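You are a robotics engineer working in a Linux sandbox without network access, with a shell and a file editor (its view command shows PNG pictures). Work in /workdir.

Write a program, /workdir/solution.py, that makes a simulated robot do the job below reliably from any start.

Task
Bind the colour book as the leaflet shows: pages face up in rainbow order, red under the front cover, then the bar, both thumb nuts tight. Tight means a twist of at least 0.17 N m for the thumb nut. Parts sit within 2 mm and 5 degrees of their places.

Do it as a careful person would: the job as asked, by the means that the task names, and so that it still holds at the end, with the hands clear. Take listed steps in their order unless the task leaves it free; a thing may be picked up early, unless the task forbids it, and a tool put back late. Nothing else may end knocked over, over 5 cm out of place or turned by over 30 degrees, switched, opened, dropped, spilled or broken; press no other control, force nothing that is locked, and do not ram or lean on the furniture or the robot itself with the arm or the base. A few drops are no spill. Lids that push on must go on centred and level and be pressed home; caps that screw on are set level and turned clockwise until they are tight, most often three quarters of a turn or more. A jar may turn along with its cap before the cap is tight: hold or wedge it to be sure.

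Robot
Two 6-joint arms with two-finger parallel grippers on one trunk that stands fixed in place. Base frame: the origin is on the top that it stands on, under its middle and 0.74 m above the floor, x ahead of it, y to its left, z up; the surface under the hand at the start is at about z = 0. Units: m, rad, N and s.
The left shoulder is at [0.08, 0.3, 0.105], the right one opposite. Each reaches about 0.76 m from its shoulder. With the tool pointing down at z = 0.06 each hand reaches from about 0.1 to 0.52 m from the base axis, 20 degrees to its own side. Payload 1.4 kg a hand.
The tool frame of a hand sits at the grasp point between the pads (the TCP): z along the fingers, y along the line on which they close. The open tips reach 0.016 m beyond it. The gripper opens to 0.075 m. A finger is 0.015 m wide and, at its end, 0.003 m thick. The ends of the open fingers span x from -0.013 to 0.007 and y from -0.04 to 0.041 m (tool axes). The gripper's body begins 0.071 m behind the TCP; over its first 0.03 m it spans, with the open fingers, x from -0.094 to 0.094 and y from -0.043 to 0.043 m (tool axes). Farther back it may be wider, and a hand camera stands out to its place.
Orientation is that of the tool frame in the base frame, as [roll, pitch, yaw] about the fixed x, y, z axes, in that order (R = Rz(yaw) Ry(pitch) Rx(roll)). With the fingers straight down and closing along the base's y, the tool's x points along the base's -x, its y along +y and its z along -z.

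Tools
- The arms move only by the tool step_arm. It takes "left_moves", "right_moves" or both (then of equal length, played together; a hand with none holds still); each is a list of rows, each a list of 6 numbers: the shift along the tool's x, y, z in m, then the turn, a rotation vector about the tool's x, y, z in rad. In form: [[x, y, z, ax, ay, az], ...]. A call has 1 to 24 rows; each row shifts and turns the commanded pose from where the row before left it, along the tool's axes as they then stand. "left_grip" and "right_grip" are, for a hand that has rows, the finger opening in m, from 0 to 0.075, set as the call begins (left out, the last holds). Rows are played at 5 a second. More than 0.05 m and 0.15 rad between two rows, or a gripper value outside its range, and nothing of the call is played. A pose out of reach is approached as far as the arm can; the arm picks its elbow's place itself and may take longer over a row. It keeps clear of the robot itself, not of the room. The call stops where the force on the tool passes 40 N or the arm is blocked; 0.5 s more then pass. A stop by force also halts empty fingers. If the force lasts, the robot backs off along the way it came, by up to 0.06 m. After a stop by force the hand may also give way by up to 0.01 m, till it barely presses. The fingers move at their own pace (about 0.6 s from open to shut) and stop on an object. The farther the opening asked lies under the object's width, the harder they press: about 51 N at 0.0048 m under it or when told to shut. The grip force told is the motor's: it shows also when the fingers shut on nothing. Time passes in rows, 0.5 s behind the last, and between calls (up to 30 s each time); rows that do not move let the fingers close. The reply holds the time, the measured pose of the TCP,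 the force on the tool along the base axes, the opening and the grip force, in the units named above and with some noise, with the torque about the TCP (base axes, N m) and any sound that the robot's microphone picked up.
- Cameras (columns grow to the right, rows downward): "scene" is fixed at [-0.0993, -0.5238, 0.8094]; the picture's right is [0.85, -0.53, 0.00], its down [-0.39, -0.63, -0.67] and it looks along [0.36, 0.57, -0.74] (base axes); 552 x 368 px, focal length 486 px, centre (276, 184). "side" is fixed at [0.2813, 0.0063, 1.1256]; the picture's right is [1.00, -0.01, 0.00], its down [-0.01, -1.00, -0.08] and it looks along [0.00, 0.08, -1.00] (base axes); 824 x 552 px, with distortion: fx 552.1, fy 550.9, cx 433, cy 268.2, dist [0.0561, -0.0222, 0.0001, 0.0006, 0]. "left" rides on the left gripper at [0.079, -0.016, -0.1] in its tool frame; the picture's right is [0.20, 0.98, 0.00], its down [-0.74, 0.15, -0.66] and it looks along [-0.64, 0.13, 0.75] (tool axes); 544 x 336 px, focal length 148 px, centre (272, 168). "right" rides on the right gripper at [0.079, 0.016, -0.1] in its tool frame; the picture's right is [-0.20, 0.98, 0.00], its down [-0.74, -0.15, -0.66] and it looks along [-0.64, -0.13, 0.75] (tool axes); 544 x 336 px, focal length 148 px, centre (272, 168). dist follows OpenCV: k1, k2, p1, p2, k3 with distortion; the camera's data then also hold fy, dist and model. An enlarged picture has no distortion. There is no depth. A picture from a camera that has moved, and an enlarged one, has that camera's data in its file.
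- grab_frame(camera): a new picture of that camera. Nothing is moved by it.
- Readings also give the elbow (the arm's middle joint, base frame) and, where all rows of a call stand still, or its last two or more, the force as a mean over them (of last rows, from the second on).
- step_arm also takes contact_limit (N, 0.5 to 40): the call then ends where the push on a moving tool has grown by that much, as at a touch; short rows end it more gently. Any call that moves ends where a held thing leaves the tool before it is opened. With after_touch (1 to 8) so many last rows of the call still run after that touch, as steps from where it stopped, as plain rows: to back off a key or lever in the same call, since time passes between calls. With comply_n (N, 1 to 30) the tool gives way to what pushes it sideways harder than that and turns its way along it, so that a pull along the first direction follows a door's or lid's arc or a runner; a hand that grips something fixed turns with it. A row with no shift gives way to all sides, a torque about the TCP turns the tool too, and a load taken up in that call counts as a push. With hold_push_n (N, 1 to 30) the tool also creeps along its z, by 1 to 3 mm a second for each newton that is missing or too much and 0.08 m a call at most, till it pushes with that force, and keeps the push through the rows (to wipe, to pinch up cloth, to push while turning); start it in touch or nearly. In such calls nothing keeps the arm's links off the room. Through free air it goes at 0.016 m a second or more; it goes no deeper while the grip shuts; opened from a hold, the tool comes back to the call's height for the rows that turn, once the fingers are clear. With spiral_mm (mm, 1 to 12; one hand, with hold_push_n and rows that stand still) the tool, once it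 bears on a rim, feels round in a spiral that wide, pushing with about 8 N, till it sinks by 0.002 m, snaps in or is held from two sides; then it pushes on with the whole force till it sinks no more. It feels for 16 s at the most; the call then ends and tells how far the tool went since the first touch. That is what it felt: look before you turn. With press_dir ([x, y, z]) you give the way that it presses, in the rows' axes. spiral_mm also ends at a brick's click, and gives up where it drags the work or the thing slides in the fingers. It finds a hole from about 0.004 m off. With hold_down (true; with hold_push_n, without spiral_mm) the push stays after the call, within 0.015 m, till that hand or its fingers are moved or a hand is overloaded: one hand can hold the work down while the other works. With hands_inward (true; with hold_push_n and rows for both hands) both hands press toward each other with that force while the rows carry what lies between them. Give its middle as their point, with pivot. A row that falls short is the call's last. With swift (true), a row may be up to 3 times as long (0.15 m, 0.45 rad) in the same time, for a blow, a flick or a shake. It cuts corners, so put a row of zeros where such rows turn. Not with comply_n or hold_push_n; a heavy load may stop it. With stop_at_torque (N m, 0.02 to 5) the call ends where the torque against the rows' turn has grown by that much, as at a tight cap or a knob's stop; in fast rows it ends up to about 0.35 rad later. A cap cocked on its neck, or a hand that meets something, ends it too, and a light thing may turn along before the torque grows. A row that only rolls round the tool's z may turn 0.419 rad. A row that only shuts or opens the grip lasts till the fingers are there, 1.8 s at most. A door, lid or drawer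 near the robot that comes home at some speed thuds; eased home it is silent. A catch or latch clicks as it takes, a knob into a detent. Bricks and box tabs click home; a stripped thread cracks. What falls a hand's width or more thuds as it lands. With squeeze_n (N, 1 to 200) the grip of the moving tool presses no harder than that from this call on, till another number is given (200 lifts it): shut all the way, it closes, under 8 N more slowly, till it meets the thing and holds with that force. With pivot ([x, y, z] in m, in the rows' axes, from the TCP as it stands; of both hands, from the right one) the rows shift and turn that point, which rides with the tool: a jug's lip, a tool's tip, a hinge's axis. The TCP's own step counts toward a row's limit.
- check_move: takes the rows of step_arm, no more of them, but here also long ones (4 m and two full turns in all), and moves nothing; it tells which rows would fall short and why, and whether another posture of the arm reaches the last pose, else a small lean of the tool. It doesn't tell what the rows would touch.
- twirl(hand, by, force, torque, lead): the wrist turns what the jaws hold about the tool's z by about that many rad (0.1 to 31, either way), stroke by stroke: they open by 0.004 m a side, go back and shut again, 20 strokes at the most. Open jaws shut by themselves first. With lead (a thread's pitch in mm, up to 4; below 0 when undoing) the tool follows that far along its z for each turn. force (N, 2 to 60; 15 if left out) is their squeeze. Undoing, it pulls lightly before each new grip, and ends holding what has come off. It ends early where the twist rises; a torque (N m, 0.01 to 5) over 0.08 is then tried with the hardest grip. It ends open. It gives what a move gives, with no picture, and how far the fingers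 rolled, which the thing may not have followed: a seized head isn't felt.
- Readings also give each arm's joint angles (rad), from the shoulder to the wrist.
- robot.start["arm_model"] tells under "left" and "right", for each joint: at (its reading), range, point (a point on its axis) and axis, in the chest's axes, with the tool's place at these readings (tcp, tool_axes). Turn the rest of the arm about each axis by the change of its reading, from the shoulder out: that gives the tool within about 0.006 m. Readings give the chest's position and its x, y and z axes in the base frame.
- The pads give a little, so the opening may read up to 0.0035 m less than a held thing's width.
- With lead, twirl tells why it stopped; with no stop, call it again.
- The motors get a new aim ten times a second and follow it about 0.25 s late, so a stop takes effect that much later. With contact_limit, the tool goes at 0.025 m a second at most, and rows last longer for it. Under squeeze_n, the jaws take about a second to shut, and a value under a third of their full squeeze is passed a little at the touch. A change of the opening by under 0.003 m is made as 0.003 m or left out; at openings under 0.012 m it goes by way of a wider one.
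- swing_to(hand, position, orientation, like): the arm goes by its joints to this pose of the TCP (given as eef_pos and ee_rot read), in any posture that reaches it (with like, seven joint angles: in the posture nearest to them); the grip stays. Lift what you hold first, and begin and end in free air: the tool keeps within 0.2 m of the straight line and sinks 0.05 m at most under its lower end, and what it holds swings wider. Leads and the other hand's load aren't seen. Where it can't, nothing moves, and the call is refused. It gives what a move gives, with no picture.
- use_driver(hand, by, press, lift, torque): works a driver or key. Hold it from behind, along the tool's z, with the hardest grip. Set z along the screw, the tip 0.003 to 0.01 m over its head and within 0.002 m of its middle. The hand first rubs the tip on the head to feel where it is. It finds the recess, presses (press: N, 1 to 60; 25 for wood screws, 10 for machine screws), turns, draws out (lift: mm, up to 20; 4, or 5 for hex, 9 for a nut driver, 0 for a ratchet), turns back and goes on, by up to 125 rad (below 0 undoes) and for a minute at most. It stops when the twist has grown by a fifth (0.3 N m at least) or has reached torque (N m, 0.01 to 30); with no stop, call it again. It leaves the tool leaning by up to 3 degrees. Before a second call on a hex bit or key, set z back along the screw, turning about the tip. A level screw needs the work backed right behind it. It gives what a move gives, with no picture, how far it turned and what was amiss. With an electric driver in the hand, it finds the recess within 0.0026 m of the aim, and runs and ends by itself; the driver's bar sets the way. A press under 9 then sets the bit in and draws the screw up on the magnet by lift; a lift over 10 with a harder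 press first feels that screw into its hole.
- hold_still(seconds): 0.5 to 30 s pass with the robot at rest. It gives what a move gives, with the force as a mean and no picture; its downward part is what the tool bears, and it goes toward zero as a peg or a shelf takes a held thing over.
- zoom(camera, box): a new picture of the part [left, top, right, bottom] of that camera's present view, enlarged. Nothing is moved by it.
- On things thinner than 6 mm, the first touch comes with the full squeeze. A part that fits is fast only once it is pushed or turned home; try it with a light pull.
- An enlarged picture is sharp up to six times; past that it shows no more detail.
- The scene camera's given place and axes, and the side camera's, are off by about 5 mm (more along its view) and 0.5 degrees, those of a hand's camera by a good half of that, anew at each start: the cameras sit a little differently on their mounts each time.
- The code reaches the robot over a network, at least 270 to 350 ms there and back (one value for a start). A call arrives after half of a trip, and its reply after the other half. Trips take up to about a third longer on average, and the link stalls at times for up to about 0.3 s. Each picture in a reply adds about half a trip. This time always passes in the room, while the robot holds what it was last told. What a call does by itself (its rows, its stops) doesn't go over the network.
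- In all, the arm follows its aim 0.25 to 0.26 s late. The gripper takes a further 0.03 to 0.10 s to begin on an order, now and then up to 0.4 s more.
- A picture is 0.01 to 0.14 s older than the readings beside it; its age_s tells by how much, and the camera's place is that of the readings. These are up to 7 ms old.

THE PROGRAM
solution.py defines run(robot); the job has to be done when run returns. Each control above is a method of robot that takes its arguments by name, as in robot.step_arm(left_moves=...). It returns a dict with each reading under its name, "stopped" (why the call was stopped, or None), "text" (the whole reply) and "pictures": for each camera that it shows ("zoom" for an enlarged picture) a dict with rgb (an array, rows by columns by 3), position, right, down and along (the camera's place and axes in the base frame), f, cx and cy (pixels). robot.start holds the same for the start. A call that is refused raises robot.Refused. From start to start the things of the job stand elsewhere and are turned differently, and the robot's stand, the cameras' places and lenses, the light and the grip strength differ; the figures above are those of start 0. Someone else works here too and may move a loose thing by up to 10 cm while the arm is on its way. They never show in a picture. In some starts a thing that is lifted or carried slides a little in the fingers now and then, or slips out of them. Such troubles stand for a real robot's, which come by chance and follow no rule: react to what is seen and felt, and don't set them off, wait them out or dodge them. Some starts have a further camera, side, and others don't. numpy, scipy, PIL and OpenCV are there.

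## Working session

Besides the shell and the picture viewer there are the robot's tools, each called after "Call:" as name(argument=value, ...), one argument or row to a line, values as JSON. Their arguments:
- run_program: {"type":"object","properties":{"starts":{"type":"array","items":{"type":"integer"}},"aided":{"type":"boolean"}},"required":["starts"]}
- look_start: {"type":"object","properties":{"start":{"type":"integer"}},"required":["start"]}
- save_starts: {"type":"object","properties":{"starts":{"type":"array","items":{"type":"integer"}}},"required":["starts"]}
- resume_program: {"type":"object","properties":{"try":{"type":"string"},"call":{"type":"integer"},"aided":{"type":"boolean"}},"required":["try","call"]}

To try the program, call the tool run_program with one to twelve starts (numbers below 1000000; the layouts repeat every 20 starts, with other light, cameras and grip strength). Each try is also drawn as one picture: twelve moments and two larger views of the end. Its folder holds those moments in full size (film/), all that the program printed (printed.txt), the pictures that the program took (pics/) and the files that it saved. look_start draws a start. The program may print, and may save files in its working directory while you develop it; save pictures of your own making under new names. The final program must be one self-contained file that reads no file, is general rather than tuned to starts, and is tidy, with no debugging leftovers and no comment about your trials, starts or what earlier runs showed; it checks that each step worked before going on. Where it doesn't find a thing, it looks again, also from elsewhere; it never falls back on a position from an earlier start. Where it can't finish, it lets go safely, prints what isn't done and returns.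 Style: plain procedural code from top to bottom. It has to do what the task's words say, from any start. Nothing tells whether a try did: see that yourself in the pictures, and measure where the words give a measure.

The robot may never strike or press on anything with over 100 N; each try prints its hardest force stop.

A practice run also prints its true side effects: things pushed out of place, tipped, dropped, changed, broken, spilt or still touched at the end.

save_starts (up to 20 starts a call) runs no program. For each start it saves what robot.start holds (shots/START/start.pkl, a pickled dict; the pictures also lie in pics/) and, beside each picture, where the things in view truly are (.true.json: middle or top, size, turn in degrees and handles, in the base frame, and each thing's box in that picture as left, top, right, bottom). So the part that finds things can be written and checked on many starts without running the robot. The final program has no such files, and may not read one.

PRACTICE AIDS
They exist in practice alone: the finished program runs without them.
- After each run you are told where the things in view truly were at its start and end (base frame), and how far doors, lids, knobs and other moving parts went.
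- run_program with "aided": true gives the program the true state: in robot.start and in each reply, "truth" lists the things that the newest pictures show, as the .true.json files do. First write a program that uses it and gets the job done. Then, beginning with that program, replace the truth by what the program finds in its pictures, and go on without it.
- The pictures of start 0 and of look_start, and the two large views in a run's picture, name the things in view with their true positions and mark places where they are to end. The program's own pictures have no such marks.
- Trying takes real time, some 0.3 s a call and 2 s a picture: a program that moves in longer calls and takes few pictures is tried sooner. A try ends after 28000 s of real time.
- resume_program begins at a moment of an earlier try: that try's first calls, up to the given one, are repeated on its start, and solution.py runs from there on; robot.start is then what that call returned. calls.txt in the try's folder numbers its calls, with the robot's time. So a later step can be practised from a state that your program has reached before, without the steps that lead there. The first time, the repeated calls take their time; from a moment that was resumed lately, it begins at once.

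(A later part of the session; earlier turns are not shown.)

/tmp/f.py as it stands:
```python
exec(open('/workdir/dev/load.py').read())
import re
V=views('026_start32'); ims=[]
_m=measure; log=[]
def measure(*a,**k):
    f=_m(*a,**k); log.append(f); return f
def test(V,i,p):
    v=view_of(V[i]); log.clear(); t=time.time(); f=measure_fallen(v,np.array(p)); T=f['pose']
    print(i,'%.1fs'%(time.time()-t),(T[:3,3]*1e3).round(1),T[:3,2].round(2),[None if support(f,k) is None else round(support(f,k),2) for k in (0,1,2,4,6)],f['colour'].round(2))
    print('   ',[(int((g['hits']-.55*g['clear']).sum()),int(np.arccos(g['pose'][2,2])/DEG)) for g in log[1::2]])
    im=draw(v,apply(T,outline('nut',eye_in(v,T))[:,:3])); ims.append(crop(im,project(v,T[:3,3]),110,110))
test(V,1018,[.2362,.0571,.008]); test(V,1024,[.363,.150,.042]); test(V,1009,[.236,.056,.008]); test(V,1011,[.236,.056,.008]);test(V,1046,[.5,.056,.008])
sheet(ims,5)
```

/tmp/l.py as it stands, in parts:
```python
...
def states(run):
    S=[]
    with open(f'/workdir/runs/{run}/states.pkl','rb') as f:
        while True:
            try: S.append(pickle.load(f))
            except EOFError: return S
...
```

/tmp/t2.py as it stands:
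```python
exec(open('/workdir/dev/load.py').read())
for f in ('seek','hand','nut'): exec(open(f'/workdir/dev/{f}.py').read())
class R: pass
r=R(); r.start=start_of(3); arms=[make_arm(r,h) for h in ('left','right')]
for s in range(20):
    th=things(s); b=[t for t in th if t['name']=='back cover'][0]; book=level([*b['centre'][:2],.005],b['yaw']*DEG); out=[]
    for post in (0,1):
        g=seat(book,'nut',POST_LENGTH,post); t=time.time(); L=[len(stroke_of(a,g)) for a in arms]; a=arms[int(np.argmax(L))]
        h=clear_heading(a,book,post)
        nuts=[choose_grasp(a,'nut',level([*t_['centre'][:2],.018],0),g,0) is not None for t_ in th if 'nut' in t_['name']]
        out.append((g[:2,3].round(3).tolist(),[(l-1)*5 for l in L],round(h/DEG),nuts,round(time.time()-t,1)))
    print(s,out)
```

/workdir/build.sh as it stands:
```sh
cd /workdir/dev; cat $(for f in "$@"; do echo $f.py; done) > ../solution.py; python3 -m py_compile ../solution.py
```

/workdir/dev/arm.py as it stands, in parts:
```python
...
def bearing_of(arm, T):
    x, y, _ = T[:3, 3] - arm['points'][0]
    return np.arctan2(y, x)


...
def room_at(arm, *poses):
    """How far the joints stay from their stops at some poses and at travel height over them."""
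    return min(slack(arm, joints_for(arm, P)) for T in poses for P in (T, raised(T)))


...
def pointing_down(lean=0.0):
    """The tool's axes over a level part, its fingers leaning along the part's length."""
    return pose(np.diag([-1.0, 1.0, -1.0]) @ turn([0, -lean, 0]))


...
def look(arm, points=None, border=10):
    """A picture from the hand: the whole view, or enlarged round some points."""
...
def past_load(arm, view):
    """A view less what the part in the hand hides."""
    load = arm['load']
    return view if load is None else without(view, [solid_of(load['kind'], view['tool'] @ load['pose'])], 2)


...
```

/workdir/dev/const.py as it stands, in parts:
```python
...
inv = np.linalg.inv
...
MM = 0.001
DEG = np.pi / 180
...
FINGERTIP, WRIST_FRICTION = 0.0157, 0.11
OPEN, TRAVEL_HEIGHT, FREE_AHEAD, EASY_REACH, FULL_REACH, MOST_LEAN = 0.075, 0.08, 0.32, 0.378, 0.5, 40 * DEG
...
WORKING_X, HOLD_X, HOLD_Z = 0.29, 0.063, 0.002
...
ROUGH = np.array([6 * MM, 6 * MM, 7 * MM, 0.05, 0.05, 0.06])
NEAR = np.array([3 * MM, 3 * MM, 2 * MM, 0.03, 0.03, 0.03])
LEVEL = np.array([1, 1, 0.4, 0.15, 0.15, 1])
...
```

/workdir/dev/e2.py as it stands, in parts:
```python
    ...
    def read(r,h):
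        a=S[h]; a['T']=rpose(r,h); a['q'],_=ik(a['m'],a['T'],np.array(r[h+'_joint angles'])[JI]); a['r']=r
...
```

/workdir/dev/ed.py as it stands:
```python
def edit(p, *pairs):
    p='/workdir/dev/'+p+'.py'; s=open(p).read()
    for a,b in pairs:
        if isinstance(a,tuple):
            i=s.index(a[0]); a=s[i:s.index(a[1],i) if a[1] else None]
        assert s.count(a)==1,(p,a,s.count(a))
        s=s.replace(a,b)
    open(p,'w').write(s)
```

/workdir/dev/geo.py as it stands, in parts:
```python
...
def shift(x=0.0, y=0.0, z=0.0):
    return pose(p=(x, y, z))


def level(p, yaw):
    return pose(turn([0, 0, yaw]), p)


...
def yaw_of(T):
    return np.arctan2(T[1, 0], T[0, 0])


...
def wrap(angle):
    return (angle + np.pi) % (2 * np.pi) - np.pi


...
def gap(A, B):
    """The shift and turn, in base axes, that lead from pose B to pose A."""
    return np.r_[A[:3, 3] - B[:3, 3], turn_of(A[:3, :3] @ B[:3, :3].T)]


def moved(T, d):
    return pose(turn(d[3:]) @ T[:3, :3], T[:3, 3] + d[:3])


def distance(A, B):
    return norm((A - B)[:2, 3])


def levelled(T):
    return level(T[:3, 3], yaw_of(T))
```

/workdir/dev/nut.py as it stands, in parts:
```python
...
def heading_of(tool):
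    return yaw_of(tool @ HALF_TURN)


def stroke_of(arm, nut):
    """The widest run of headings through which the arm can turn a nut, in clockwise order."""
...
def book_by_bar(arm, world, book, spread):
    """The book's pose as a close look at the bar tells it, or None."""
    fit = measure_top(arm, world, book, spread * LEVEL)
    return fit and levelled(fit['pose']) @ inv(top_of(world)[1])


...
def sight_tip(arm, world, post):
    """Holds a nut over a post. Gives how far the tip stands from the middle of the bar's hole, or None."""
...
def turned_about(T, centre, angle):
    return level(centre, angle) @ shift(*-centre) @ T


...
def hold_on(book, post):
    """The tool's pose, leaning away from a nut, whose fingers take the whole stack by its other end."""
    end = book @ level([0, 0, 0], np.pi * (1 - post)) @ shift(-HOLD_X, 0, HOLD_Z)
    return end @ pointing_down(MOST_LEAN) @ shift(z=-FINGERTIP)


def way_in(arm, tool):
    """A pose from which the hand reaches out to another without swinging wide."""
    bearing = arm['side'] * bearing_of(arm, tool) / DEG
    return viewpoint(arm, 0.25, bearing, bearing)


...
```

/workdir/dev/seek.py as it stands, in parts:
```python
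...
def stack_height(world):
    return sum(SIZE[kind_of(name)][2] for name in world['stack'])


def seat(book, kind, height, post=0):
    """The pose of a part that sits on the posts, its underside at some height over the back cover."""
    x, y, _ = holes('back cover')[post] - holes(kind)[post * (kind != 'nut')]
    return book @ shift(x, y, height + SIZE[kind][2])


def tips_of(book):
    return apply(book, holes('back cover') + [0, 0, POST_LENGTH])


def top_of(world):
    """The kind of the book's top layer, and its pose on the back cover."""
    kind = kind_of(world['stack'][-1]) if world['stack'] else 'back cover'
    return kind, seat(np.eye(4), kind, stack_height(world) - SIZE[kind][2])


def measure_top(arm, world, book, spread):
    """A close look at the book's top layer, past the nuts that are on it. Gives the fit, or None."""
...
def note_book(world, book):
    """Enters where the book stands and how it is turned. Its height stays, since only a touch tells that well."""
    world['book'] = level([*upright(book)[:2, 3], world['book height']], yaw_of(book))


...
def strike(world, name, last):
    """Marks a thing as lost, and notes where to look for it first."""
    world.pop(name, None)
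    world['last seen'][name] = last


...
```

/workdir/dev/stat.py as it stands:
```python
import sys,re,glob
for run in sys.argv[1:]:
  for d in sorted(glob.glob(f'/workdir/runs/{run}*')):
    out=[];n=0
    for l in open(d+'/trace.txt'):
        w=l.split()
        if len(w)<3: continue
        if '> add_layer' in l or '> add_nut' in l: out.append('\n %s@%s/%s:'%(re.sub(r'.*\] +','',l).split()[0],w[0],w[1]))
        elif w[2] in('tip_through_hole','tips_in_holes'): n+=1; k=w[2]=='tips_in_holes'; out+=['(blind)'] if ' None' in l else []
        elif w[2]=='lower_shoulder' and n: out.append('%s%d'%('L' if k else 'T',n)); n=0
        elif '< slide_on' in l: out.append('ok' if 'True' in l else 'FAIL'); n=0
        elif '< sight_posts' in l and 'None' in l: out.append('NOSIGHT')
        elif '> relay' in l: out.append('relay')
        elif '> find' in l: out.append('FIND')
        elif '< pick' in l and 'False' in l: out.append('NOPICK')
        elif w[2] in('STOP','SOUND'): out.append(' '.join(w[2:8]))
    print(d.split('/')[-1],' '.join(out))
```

View /tmp/a.png

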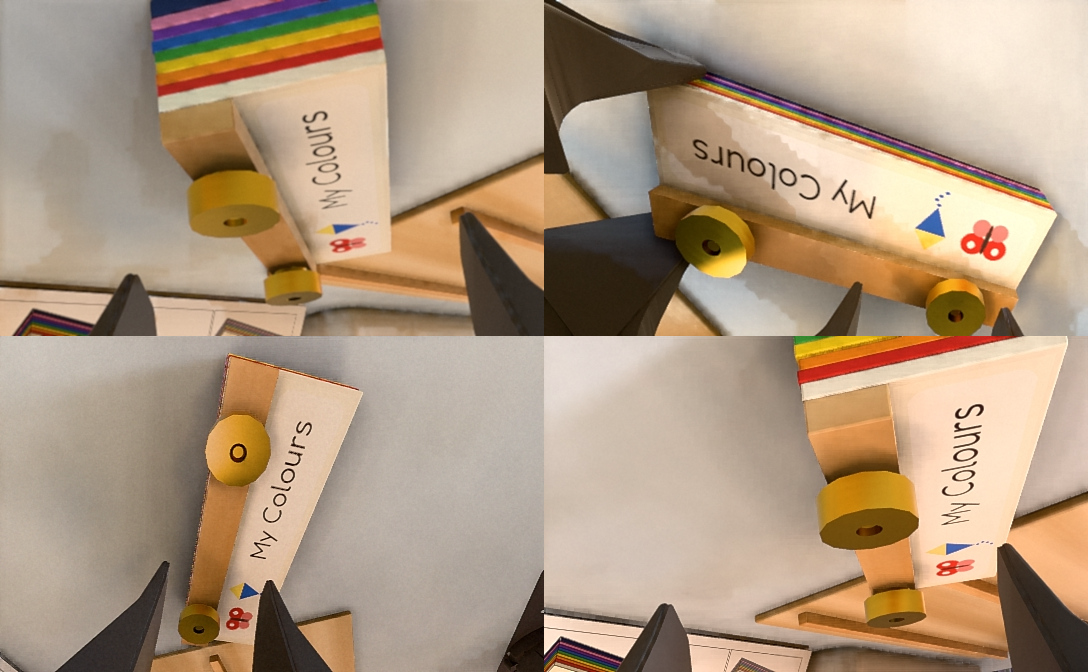

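```bash
cd /workdir && cat > /tmp/r.py <<'E'
exec(open('/workdir/dev/load.py').read())
import os,re
np.set_printoptions(precision=0)
for run in sorted(r for r in os.listdir('runs') if r[:3] in ('052','053')):
    L,R=pickle.load(open(f'runs/{run}/states.pkl','rb'))['arms']; o=[]
    for a in L['marks']:
        for b in R['marks']:
            if a['kind']==b['kind'] and distance(a['pose'],b['pose'])<.035: o.append('%s%d,%d%s%.1f'%(a['kind'][:2],len(a['colours']),len(b['colours']),((a['pose']-b['pose'])[:2,3]*1e3).round().astype(int),wrap(2*(yaw_of(a['pose'])-yaw_of(b['pose'])))/2/DEG))
    t=open(f'runs/{run}/trace.txt').read(); d=[]
    for m in re.finditer('< hold_book = True',t):
        P=r'book_by_bar += \(([-\d.]+) ([-\d.]+)'; d.append((np.array(re.findall(P,t[m.end():])[0],float)-np.array(re.findall(P,t[:m.start()])[-1],float)).round().astype(int))
    print(run[-2:],*o,'|',*d[:1],'base',*[(A['errors'][12:14]*1e3).round().astype(int) for A in (L,R)])
E
python3 /tmp/r.py | tr -s ' '; python3 dev/stat.py 053 | tr -d '\n' | sed 's/053_start/\n/g' | sed -E 's/@[0-9]+\/[0-9]+//g; s/ relay//g; s/ [a-z]+: T[0-9]+ L[0-9]+ (L[0-9]+ )?ok//g' | tr -s ' '
```

```text
60 ba4,2[ 7 -12]-0.8 pa1,3[ 5 -12]-0.7 nu1,4[ 4 -12]-1.3 | base [3 0] [ 8 -1]
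61 pa3,1[-10 1]0.4 nu2,2[-10 0]26.0 nu1,2[-9 0]0.8 | base [3 1] [-5 0]
63 ba2,3[-5 -8]-0.8 | base [4 0] [ 4 -2]
66 ba2,3[4 2]0.6 | base [-5 0] [-1 0]
68 ba4,2[2 0]0.8 pa1,3[4 2]1.2 nu2,3[ 4 -1]-0.0 | base [-3 0] [ 1 -1]
69 ba4,2[ 3 -4]-1.0 pa1,4[ 1 -5]-0.8 | base [3 1] [-1 0]
70 ba4,2[-9 -4]-0.2 pa2,4[-10 -4]0.0 | base [5 1] [-2 0]
71 nu2,2[ 7 -7]25.0 pa2,1[ 7 -8]-0.7 | base [-1 0] [ 5 -1]
73 ba4,2[-1 -2]0.2 pa1,4[ 0 -1]0.4 nu2,3[ 0 -2]-25.1 nu1,4[ 0 -3]-0.1 | base [-1 0] [-2 -1]
74 pa4,1[9 3]0.0 ba3,3[9 0]-0.2 | base [-2 1] [2 0]
76 ba4,2[6 2]0.4 pa1,3[8 3]0.7 nu2,3[8 1]-25.0 nu1,4[8 0]0.3 | base [-3 1] [-2 1]
79 pa3,1[ 0 -6]-0.9 ba3,3[-2 -7]-1.1 | base [4 0] [ 1 -1]
82 ba3,3[14 -1]-0.4 pa1,4[14 -1]-0.3 | base [-6 1] [ 6 -1]
83 pa3,1[-2 -8]-0.8 ba2,3[-5 -9]-1.1 | base [4 0] [ 5 -2]
84 pa3,1[2 4]0.8 ba3,3[4 2]0.6 | base [-3 1] [ 0 -1]
85 pa3,1[ 4 -9]-1.7 ba3,3[ 0 -12]-1.9 | base [5 0] [ 5 -1]
86 ba3,3[5 0]0.5 | base [-5 0] [-1 0]
87 ba4,2[ 1 -6]0.5 pa2,3[ 2 -4]0.7 nu2,3[ 2 -6]-24.7 nu1,4[ 3 -7]-6.1 | base [-1 0] [ 6 -3]
88 ba4,2[1 0]0.7 pa2,3[3 1]0.9 nu2,3[ 3 -1]-25.1 fr1,2[4 1]0.9 nu1,3[ 3 -1]0.3 | base [-3 0] [ 0 -1]
91 pa3,2[ 7 -8]-0.9 nu2,2[ 6 -7]-0.9 | base [-1 0] [ 6 -1]
92 ba4,2[27 -8]-1.1 pa2,3[24 -8]-0.9 nu2,4[23 -7]3.0 nu1,4[22 -7]-21.6 | base [-4 1] [11 0]
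95 ba3,2[ -5 -10]-0.3 pa2,4[ -6 -10]-0.2 nu2,3[ -6 -10]0.7 nu1,4[ -7 -11]-26.3 | base [9 2] [ 5 -2]
97 pa2,5[11 -8]-1.3 ba2,1[15 -6]-1.6 | base [-1 1] [6 0]
98 ba3,2[ 9 -6]0.2 pa1,3[ 9 -5]0.5 | base [-2 0] [ 5 -1]

82 pink: T12 T7 L4 ok 0: 1: FIND
83 pink: FIND T2 L5 ok bar: T7 L5 L9 L8 L9 L7 L8 ok 0: 1:
84 green: T6 L7 L5 L5 ok bar: T8 T4 L7 ok 0: 1:
85 purple: FIND T1 L4 ok yellow: T3 L6 L9 L6 ok red: NOPICK FIND T11 L7 ok 0: 1:
86 bar: T9 T11 FAIL FIND T6 L6 ok 0: 1:
87 0: 1:
88 0: 1:
91 green: FIND T5 L2 ok bar: FIND T9 L3 ok 0: NOPICK FIND 1:
92 0: 1:
95 0: 1:
97 bar: T3 L10 L8 L6 ok 0: NOPICK FIND 1:
98 orange: T5 L3 L9 L7 ok bar: NOPICK FIND T7 L5 ok 0: 1:
```

```bash
cd /workdir && cat > /tmp/e.py <<'E'
import sys; sys.path.insert(0,'dev')
from ed import edit
edit('seek',('def name_marks(arms, world):','''def reconcile(arms):
    """Turns each arm's frame about its shoulder, which no arm can tell alone, till both agree on where the marks lie."""
    shoulders, angles = [arm['points'][0] for arm in arms], []
    for left, right in product(*(arm['marks'] for arm in arms)):
        if left['kind'] == right['kind'] and distance(left['pose'], right['pose']) < 0.04:
            levers = np.cross([0, 0, 1], (left['pose'] + right['pose'])[:3, 3] / 2 - shoulders)[:, :2]
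            angles.append(np.linalg.solve(levers.T * [1, -1], (right['pose'] - left['pose'])[:2, 3]))
    for arm, shoulder, angle in zip(arms, shoulders, np.median(angles or [[0, 0]], axis=0)):
        base = turned_about(moved(np.eye(4), arm['errors'][12:18]), shoulder, angle)
        arm['errors'][12:18] = gap(base, np.eye(4))
        for mark in arm['marks']:
            mark['pose'] = turned_about(mark['pose'], shoulder, angle)


def name_marks(arms, world):'''))
edit('nut',('''def turned_about(T, centre, angle):
    return level(centre, angle) @ shift(*-centre) @ T


''',''),('''    name_marks(arms, world)
''','''    reconcile(arms)
    name_marks(arms, world)
'''))
edit('geo',('def yaw_of(T):','''def turned_about(T, centre, angle):
    return level(centre, angle) @ shift(*-centre) @ T


def yaw_of(T):'''))
E
python3 /tmp/e.py; cat > /tmp/r.py <<'E'
exec(open('/workdir/dev/load.py').read())
for f in ('seek','hand','nut'): exec(open(f'/workdir/dev/{f}.py').read())
true={82:(338,-15,-84),83:(337,1,-90),84:(342,-18,-88),85:(347,-5,-90),86:(350,-10,-90),87:(335,79,-85),88:(348,75,-92),92:(341,99,-87),95:(342,103,-95),97:(292,24,-86),98:(336,78,-94)}
A={}
for s,t in true.items():
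    arms=A[s]=pickle.load(open(f'runs/053_start{s}/states.pkl','rb'))['arms']
    e=lambda:[(np.r_[m['pose'][:2,3]*1e3,wrap(2*yaw_of(m['pose'])-np.pi)/2/DEG-90]-t).round().astype(int) for a in arms for m in a['marks'] if m['kind']=='back cover']
    b=e(); reconcile(arms); print(s,*b,'->',*e())
for s in (82,85):
  L,R=A[s]
  for y in (-.03,0,.1,.22):
    o=[]
    for x in (.23,.25,.27,.29,.31):
        n=[];r=[]
        for post in (0,1):
            P=level([x,y,.005],bearing_of(R,shift(x,y))+np.pi*(1-post)); H=hold_on(P,post); ac=heading_of(H)-85*DEG
            n.append(len([h for h in stroke_of(L,seat(P,'nut',.033,post)) if abs(wrap(h-ac))<40*DEG])); r.append(room_at(R,H))
        o.append('%d/%d r%.2f'%(*n,min(r)))
    print(s,y,' | '.join(o))
E
python3 /tmp/r.py | tr -s ' '
```

```text
82 [8 4 0] [-6 5 1] -> [ 1 -2 -1] [ 1 -2 -1]
83 [-6 -4 -1] [-1 4 0] -> [1 2 0] [1 3 0]
84 [6 2 1] [3 0 0] -> [ 2 -1 0] [3 0 0]
85 [-6 -7 -1] [-6 5 1] -> [-1 -1 0] [-1 0 0]
86 [7 2 1] [2 2 0] -> [ 4 -1 0] [ 4 -1 0]
87 [ 1 -1 0] [ 1 6 -1] -> [3 1 0] [ 7 1 -2]
88 [4 1 1] [4 2 0] -> [3 0 1] [5 1 0]
92 [8 4 1] [-19 12 2] -> [ 2 -3 -1] [ 4 -3 -1]
95 [-4 -7 -1] [1 3 0] -> [1 0 1] [ 6 -1 -1]
97 [3 1 0] [-12 8 2] -> [ 0 -1 0] [ 0 -1 0]
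98 [5 0 1] [-4 5 0] -> [ 4 -2 0] [ 5 -1 -1]
82 -0.03 16/16 r0.32 | 16/16 r0.35 | 3/16 r0.38 | 0/16 r0.42 | 0/3 r0.46
82 0 16/16 r0.39 | 16/16 r0.42 | 16/16 r0.46 | 8/16 r0.49 | 0/16 r0.54
82 0.1 16/16 r0.70 | 16/16 r0.73 | 16/16 r0.77 | 16/16 r0.81 | 16/16 r0.85
82 0.22 16/16 r1.18 | 16/16 r1.17 | 16/16 r1.16 | 16/16 r1.15 | 16/16 r1.13
85 -0.03 16/16 r0.32 | 16/16 r0.35 | 16/16 r0.38 | 16/16 r0.42 | 16/16 r0.46
85 0 16/16 r0.39 | 16/16 r0.42 | 16/16 r0.46 | 16/16 r0.49 | 16/16 r0.54
85 0.1 16/16 r0.70 | 16/16 r0.73 | 16/16 r0.77 | 16/16 r0.81 | 16/16 r0.85
85 0.22 16/16 r1.17 | 16/16 r1.17 | 16/16 r1.15 | 16/16 r1.14 | 16/16 r1.13
```

```bash
cd /workdir && cat > /tmp/e.py <<'E'
import sys; sys.path.insert(0,'dev')
from ed import edit
edit('const',('NEAR = np.array(','WIDE = ROUGH * [2, 2, 1, 1, 1, 3]\nNEAR = np.array('))
edit('nut',(('def book_by_bar(','def sight_tip('),'''def book_by_bar(arm, world, book, *spreads):
    """The book's pose as a close look at the bar tells it, or None. There is one look for each spread at most."""
    for spread in spreads:
        fit = measure_top(arm, world, book, spread * LEVEL)
        if fit:
            return levelled(fit['pose']) @ inv(top_of(world)[1])
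    return None


def spot_book(arm, world):
    """Enters the book's pose after a look at its bar. A book that isn't there is struck from the world."""
    book = book_by_bar(arm, world, world['book'], ROUGH, WIDE)
    if book is None:
        strike(world, 'book', world['book'])
    else:
        note_book(world, book)
    return book is not None


'''),
("(NEAR * [1.5, 1.5, 2, 1, 1, 2], ROUGH * [2, 2, 1, 1, 1, 3])","(NEAR * [1.5, 1.5, 2, 1, 1, 2], WIDE)"),
(('def working_place(','def way_in('),'''def hold_on(book, post):
    """The tool's pose, leaning away from a nut, whose fingers take the whole stack by its other end."""
    end = book @ level([0, 0, 0], np.pi * (1 - post)) @ shift(-HOLD_X, 0, HOLD_Z)
    return end @ pointing_down(MOST_LEAN) @ shift(z=-FINGERTIP)


def heading_across(book, post):
    """The heading at which a hand on a nut keeps farthest from the one that holds the book."""
    return heading_of(hold_on(book, post)) - 85 * DEG


def short_stroke_of(arm, nut, middle):
    return [heading for heading in stroke_of(arm, nut) if abs(wrap(heading - middle)) < 40 * DEG]


def working_place(arm, helper, world, post):
    """Where the book stands while a nut is tightened: well within one arm's reach, its other end toward the helper."""
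    x, y, z = world['home'][:3, 3]
    for nearer in np.arange(0, 0.065, 0.01):
        middle = [min(x, WORKING_X) - nearer, y, z]
        place = level(middle, bearing_of(helper, shift(*middle)) + np.pi * (1 - post))
        beyond = shift(x=0.02) @ seat(place, 'nut', stack_height(world), post)
        if len(short_stroke_of(arm, beyond, heading_across(place, post))) > 10:
            break
    return place


'''),
("book = book_by_bar(arm, world, world['book'], ROUGH)\n    if book is None:\n        return False\n    hold =","book = book_by_bar(arm, world, world['book'], ROUGH, WIDE)\n    if book is None:\n        return False\n    hold ="),
("across = heading_of(hold_on(start, post)) - 85 * DEG","across = heading_across(start, post)"),
("headings = [heading for heading in stroke_of(arm, nut) if abs(wrap(heading - across)) < 40 * DEG]","headings = short_stroke_of(arm, nut, across)"),
("working_place(helper, world, post)):","working_place(arm, helper, world, post)):"))
edit('seek',("view = past_load(arm, look(arm, np.vstack(layers + [tips_of(book)]), 12))","view = past_load(arm, look(arm, np.vstack(layers + [tips_of(book)]), max(12, 2.5 * spread[0] / MM)))"),
("which no arm can tell alone, till both agree on where the marks lie.","which no arm can tell alone, till both agree on the marks."))
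E
python3 /tmp/e.py; sh build.sh const geo vis det arm seek hand nut; python3 dev/lint.py; python3 dev/t2.py 053 | cut -c1-220; for s in 83 97; do sed -n "/STATE ('add_layer', 'bar/,/STATE ('add_nut/p" runs/053_start$s/trace.txt | grep -B1 -A2 "lower_shoulder" | grep -E "tips_in_holes|check_load" | sed -E 's/.*M \[/M[/; s/.*check_load L = v([0-9]+).* (t[0-9.]+)\).*z/\1 \2/; s/\b0\././g' | tr -s ' ' | tr '\n' ' '; echo; done
```

```text
unused ['run'] twice set()
bind undefined {'refusal'}
1983 lines
start82 
  T: sh2 hold NOTTIGHT sh2 hold NOTTIGHT sh2 hold NOTTIGHT sh2 hold NOTTIGHT sh2 hold NOTTIGHT sh2 hold NOTTIGHT FIND sh2 hold NOTTIGHT sh2 hold NOTTIGHT
start83 
  T: sh2 hold [0.16|0.14 relNone z6.7 past75] [0.20|0.19 relNone z6.8 past150] [0.18|0.46 relNone z6.8 past200] 
  T: sh2 hold [0.16|0.16 relNone z5.8 past75] [0.15|0.15 relNone z5.8 past150] [0.19|0.48 relNone z5.8 past209] sh2
start84 
  T: sh2 hold [0.16|0.18 relNone z5. past75] [0.23|0.18 relNone z5. past149] [0.42|0.47 relNone z5. past223] 
  T: sh2 hold [0.19|0.14 relNone z4.4 past75] [0.20|0.14 relNone z4.4 past149] [0.22|0.45 relNone z4.4 past213] sh2
start85 
  T: sh2 hold [0.13|0.16 relNone z4.6 past75] [0.18|0.16 relNone z4.9 past150] [0.18|0.51 relNone z4.6 past207] 
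  T: sh2 hold [0.17|0.12 relNone z6.2 past75] [0.18|0.17 relNone z6.2 past150] [0.20|0.43 relNone z6.4 past209] sh2
start86 
  T: sh2 hold [0.13|0.18 relNone z5.1 past75] [0.20|0.19 relNone z5.3 past149] [0.29|0.56 relNone z5.3 past207] 
  T: sh2 hold [0.17|0.17 relNone z5.2 past75] [0.22|0.21 relNone z5.2 past149] [0.24|0.64 relNone z5.2 past212] sh2
start87 
  T: sh2 hold [0.16|0.18 relNone z9.6 past75] [0.17|0.16 relNone z9.7 past150] [0.20|0.50 relNone z9.7 past201] 
  T: sh2 hold [0.15|0.16 relNone z8.2 past75] [0.20|0.17 relNone z8.2 past150] notclear [0.18|0.51 relNone z8.2 past192] sh2
start88 
  T: sh2 hold [0.17|0.16 relNone z5.9 past75] [0.23|0.18 relNone z6.3 past150] [0.31|0.57 relNone z6.1 past197] 
  T: sh2 hold [0.12|0.10 relNone z7.5 past75] [0.19|0.15 relNone z7.3 past150] [0.34|0.47 relNone z7.3 past221] sh2
start91 
  T: sh2 hold [0.21|0.16 relNone z7.1 past75] [0.18|0.15 relNone z7.1 past149] [0.36|0.54 relNone z7.1 past199] 
  T: sh2 hold [0.16|0.09 relNone z9.6 past75] notclear [0.15|0.21 relNone z9.6 past150] notclear [0.19|0.21 relNone z9.4 past225] [0.00|0.48 relNone z9.4 past230] sh2
start92 
  T: sh2 NOHOLD sh1 NOHOLD sh1 NOHOLD sh1 NOHOLD sh1 NOHOLD sh1 NOHOLD sh1 NOHOLD sh1 NOHOLD
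start95 
  T: sh2 hold [0.16|0.16 relNone z8.2 past75] [0.18|0.18 relNone z8.2 past150] [0.37|0.43 relNone z8.2 past213] 
  T: sh2 hold [0.18|0.19 relNone z8.5 past75] notclear [0.19|0.19 relNone z8.6 past150] notclear [0.20|0.54 relNone z8.5 past215] sh2
start97 
  T: sh2 hold [0.18|0.17 relNone z6.5 past75] [0.19|0.17 relNone z6.5 past149] [0.20|0.20 relNone z6.7 past224] [0.36|0.47 relNone z6.7 past231] 
  T: sh2 hold [0.12|0.10 relNone z5.4 past75] [0.18|0.15 relNone z5.4 past150] [0.17|0.12 relNone z5.4 past225] [0.20|0.13 relNone z5.6 past300] [0.22|0.19 relNone z5.6 past375] [0.22|0.14 relNone z5.6 past450] [0.31|0.5
start98 
  T: sh2 hold [0.15|0.18 relNone z6.8 past75] [0.23|0.21 relNone z6.9 past150] [0.23|0.55 relNone z6.9 past201] 
  T: sh2 hold [0.15|0.17 relNone z8. past75] [0.20|0.19 relNone z7.9 past150] notclear [0.43|0.59 relNone z7.9 past185] sh2
602 t0.4 [41.2 39.9] F[0 0 0] M[ .3 -.1 -10.5 .5 -.1 -9.9] 615 t0.7 [37.4 37.3] F[0 0 0] M[ .2 -. -8.8 .1 -. -9. ] 634 t0.8 [35.4 34.4] F[0 0 0] M[ .6 -.7 -9.7 .4 -.7 -9.6] 652 t0.5 [38.6 37.4] F[0 0 0] M[ .5 .3 -7.2 .4 .4 -8.2] 672 t1.5 [36.9 37.1] F[0 0 0] M[-.7 -.4 -9.6 -.5 -.4 -9.6] 688 t1.1 [38.1 37.3] F[0 0 0] M[ .6 -.4 -9.8 .6 -.4 -10.1] 706 t0.6 [34.8 32.4] F[0 0 0] 
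592 t0.6 [44.3 42.6] F[0 0 0] M[ .3 .1 -9.3 .4 .1 -9.7] 614 t0.2 [35.7 33.3] F[0 0 0] M[-.4 -.2 -9.5 -.2 -.2 -8.4] 633 t0.8 [36.5 36.7] F[0 0 0] M[ .1 -.8 -9.6 . -.8 -8.5] 646 t0.8 [33.3 33. ] F[0 0 0] 
```

```bash
cd /workdir; ls; ls dev; wc -l dev/*.py solution.py; cat build.sh
```

```text
__pycache__
build.sh
dev
mont.py
pics
runs
shots
solution.py
start0
arm.py
bb.py
bv.py
cal1.py
cal2.py
col.pkl
const.py
const_036.txt
const_048.txt
det.py
e1.py
e10.py
e11.py
e12.py
e13.py
e14.py
e15.py
e16.py
e17.py
e18.py
e19.py
e2.py
e20.py
e21.py
e22.py
e3.py
e4.py
e5.py
e6.py
e7.py
e8.py
e9.py
ed.py
embed.py
err.py
geo.py
hand.py
kin.py
l1.py
l2.py
l3.py
l4.py
lint.py
load.py
lows.py
lows2.py
mkstate.py
n1.py
nut.py
nut_hold036.txt
nut_pre035.txt
nut_stop048.txt
nuts.py
old026
old029
p1.py
p2.py
p3.py
seek.py
show.sh
sol_026.txt
sol_029.txt
sol_052.txt
sol_053.txt
stat.py
t.sh
t2.py
trace.py
tt.py
vis.py
vis0.py
   371 dev/arm.py
    20 dev/bb.py
    17 dev/bv.py
    41 dev/cal1.py
    45 dev/cal2.py
    77 dev/const.py
   124 dev/det.py
    37 dev/e1.py
    19 dev/e10.py
    24 dev/e11.py
    47 dev/e12.py
    43 dev/e13.py
    12 dev/e14.py
    23 dev/e15.py
    33 dev/e16.py
    45 dev/e17.py
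    40 dev/e18.py
    27 dev/e19.py
    70 dev/e2.py
    33 dev/e20.py
     7 dev/e21.py
    13 dev/e22.py
    85 dev/e3.py
   111 dev/e4.py
    27 dev/e5.py
    45 dev/e6.py
    50 dev/e7.py
    16 dev/e8.py
    36 dev/e9.py
     8 dev/ed.py
    10 dev/embed.py
    14 dev/err.py
    65 dev/geo.py
   446 dev/hand.py
    42 dev/kin.py
    28 dev/l1.py
    31 dev/l2.py
    29 dev/l3.py
    20 dev/l4.py
    19 dev/lint.py
    36 dev/load.py
    24 dev/lows.py
    19 dev/lows2.py
    27 dev/mkstate.py
   123 dev/n1.py
   414 dev/nut.py
    22 dev/nuts.py
    29 dev/p1.py
    23 dev/p2.py
    20 dev/p3.py
   224 dev/seek.py
    17 dev/stat.py
    21 dev/t2.py
   113 dev/trace.py
    22 dev/tt.py
   261 dev/vis.py
    27 dev/vis0.py
  1982 solution.py
  5654 total
cd /workdir/dev; cat $(for f in "$@"; do echo $f.py; done) > ../solution.py; python3 -m py_compile ../solution.py
```

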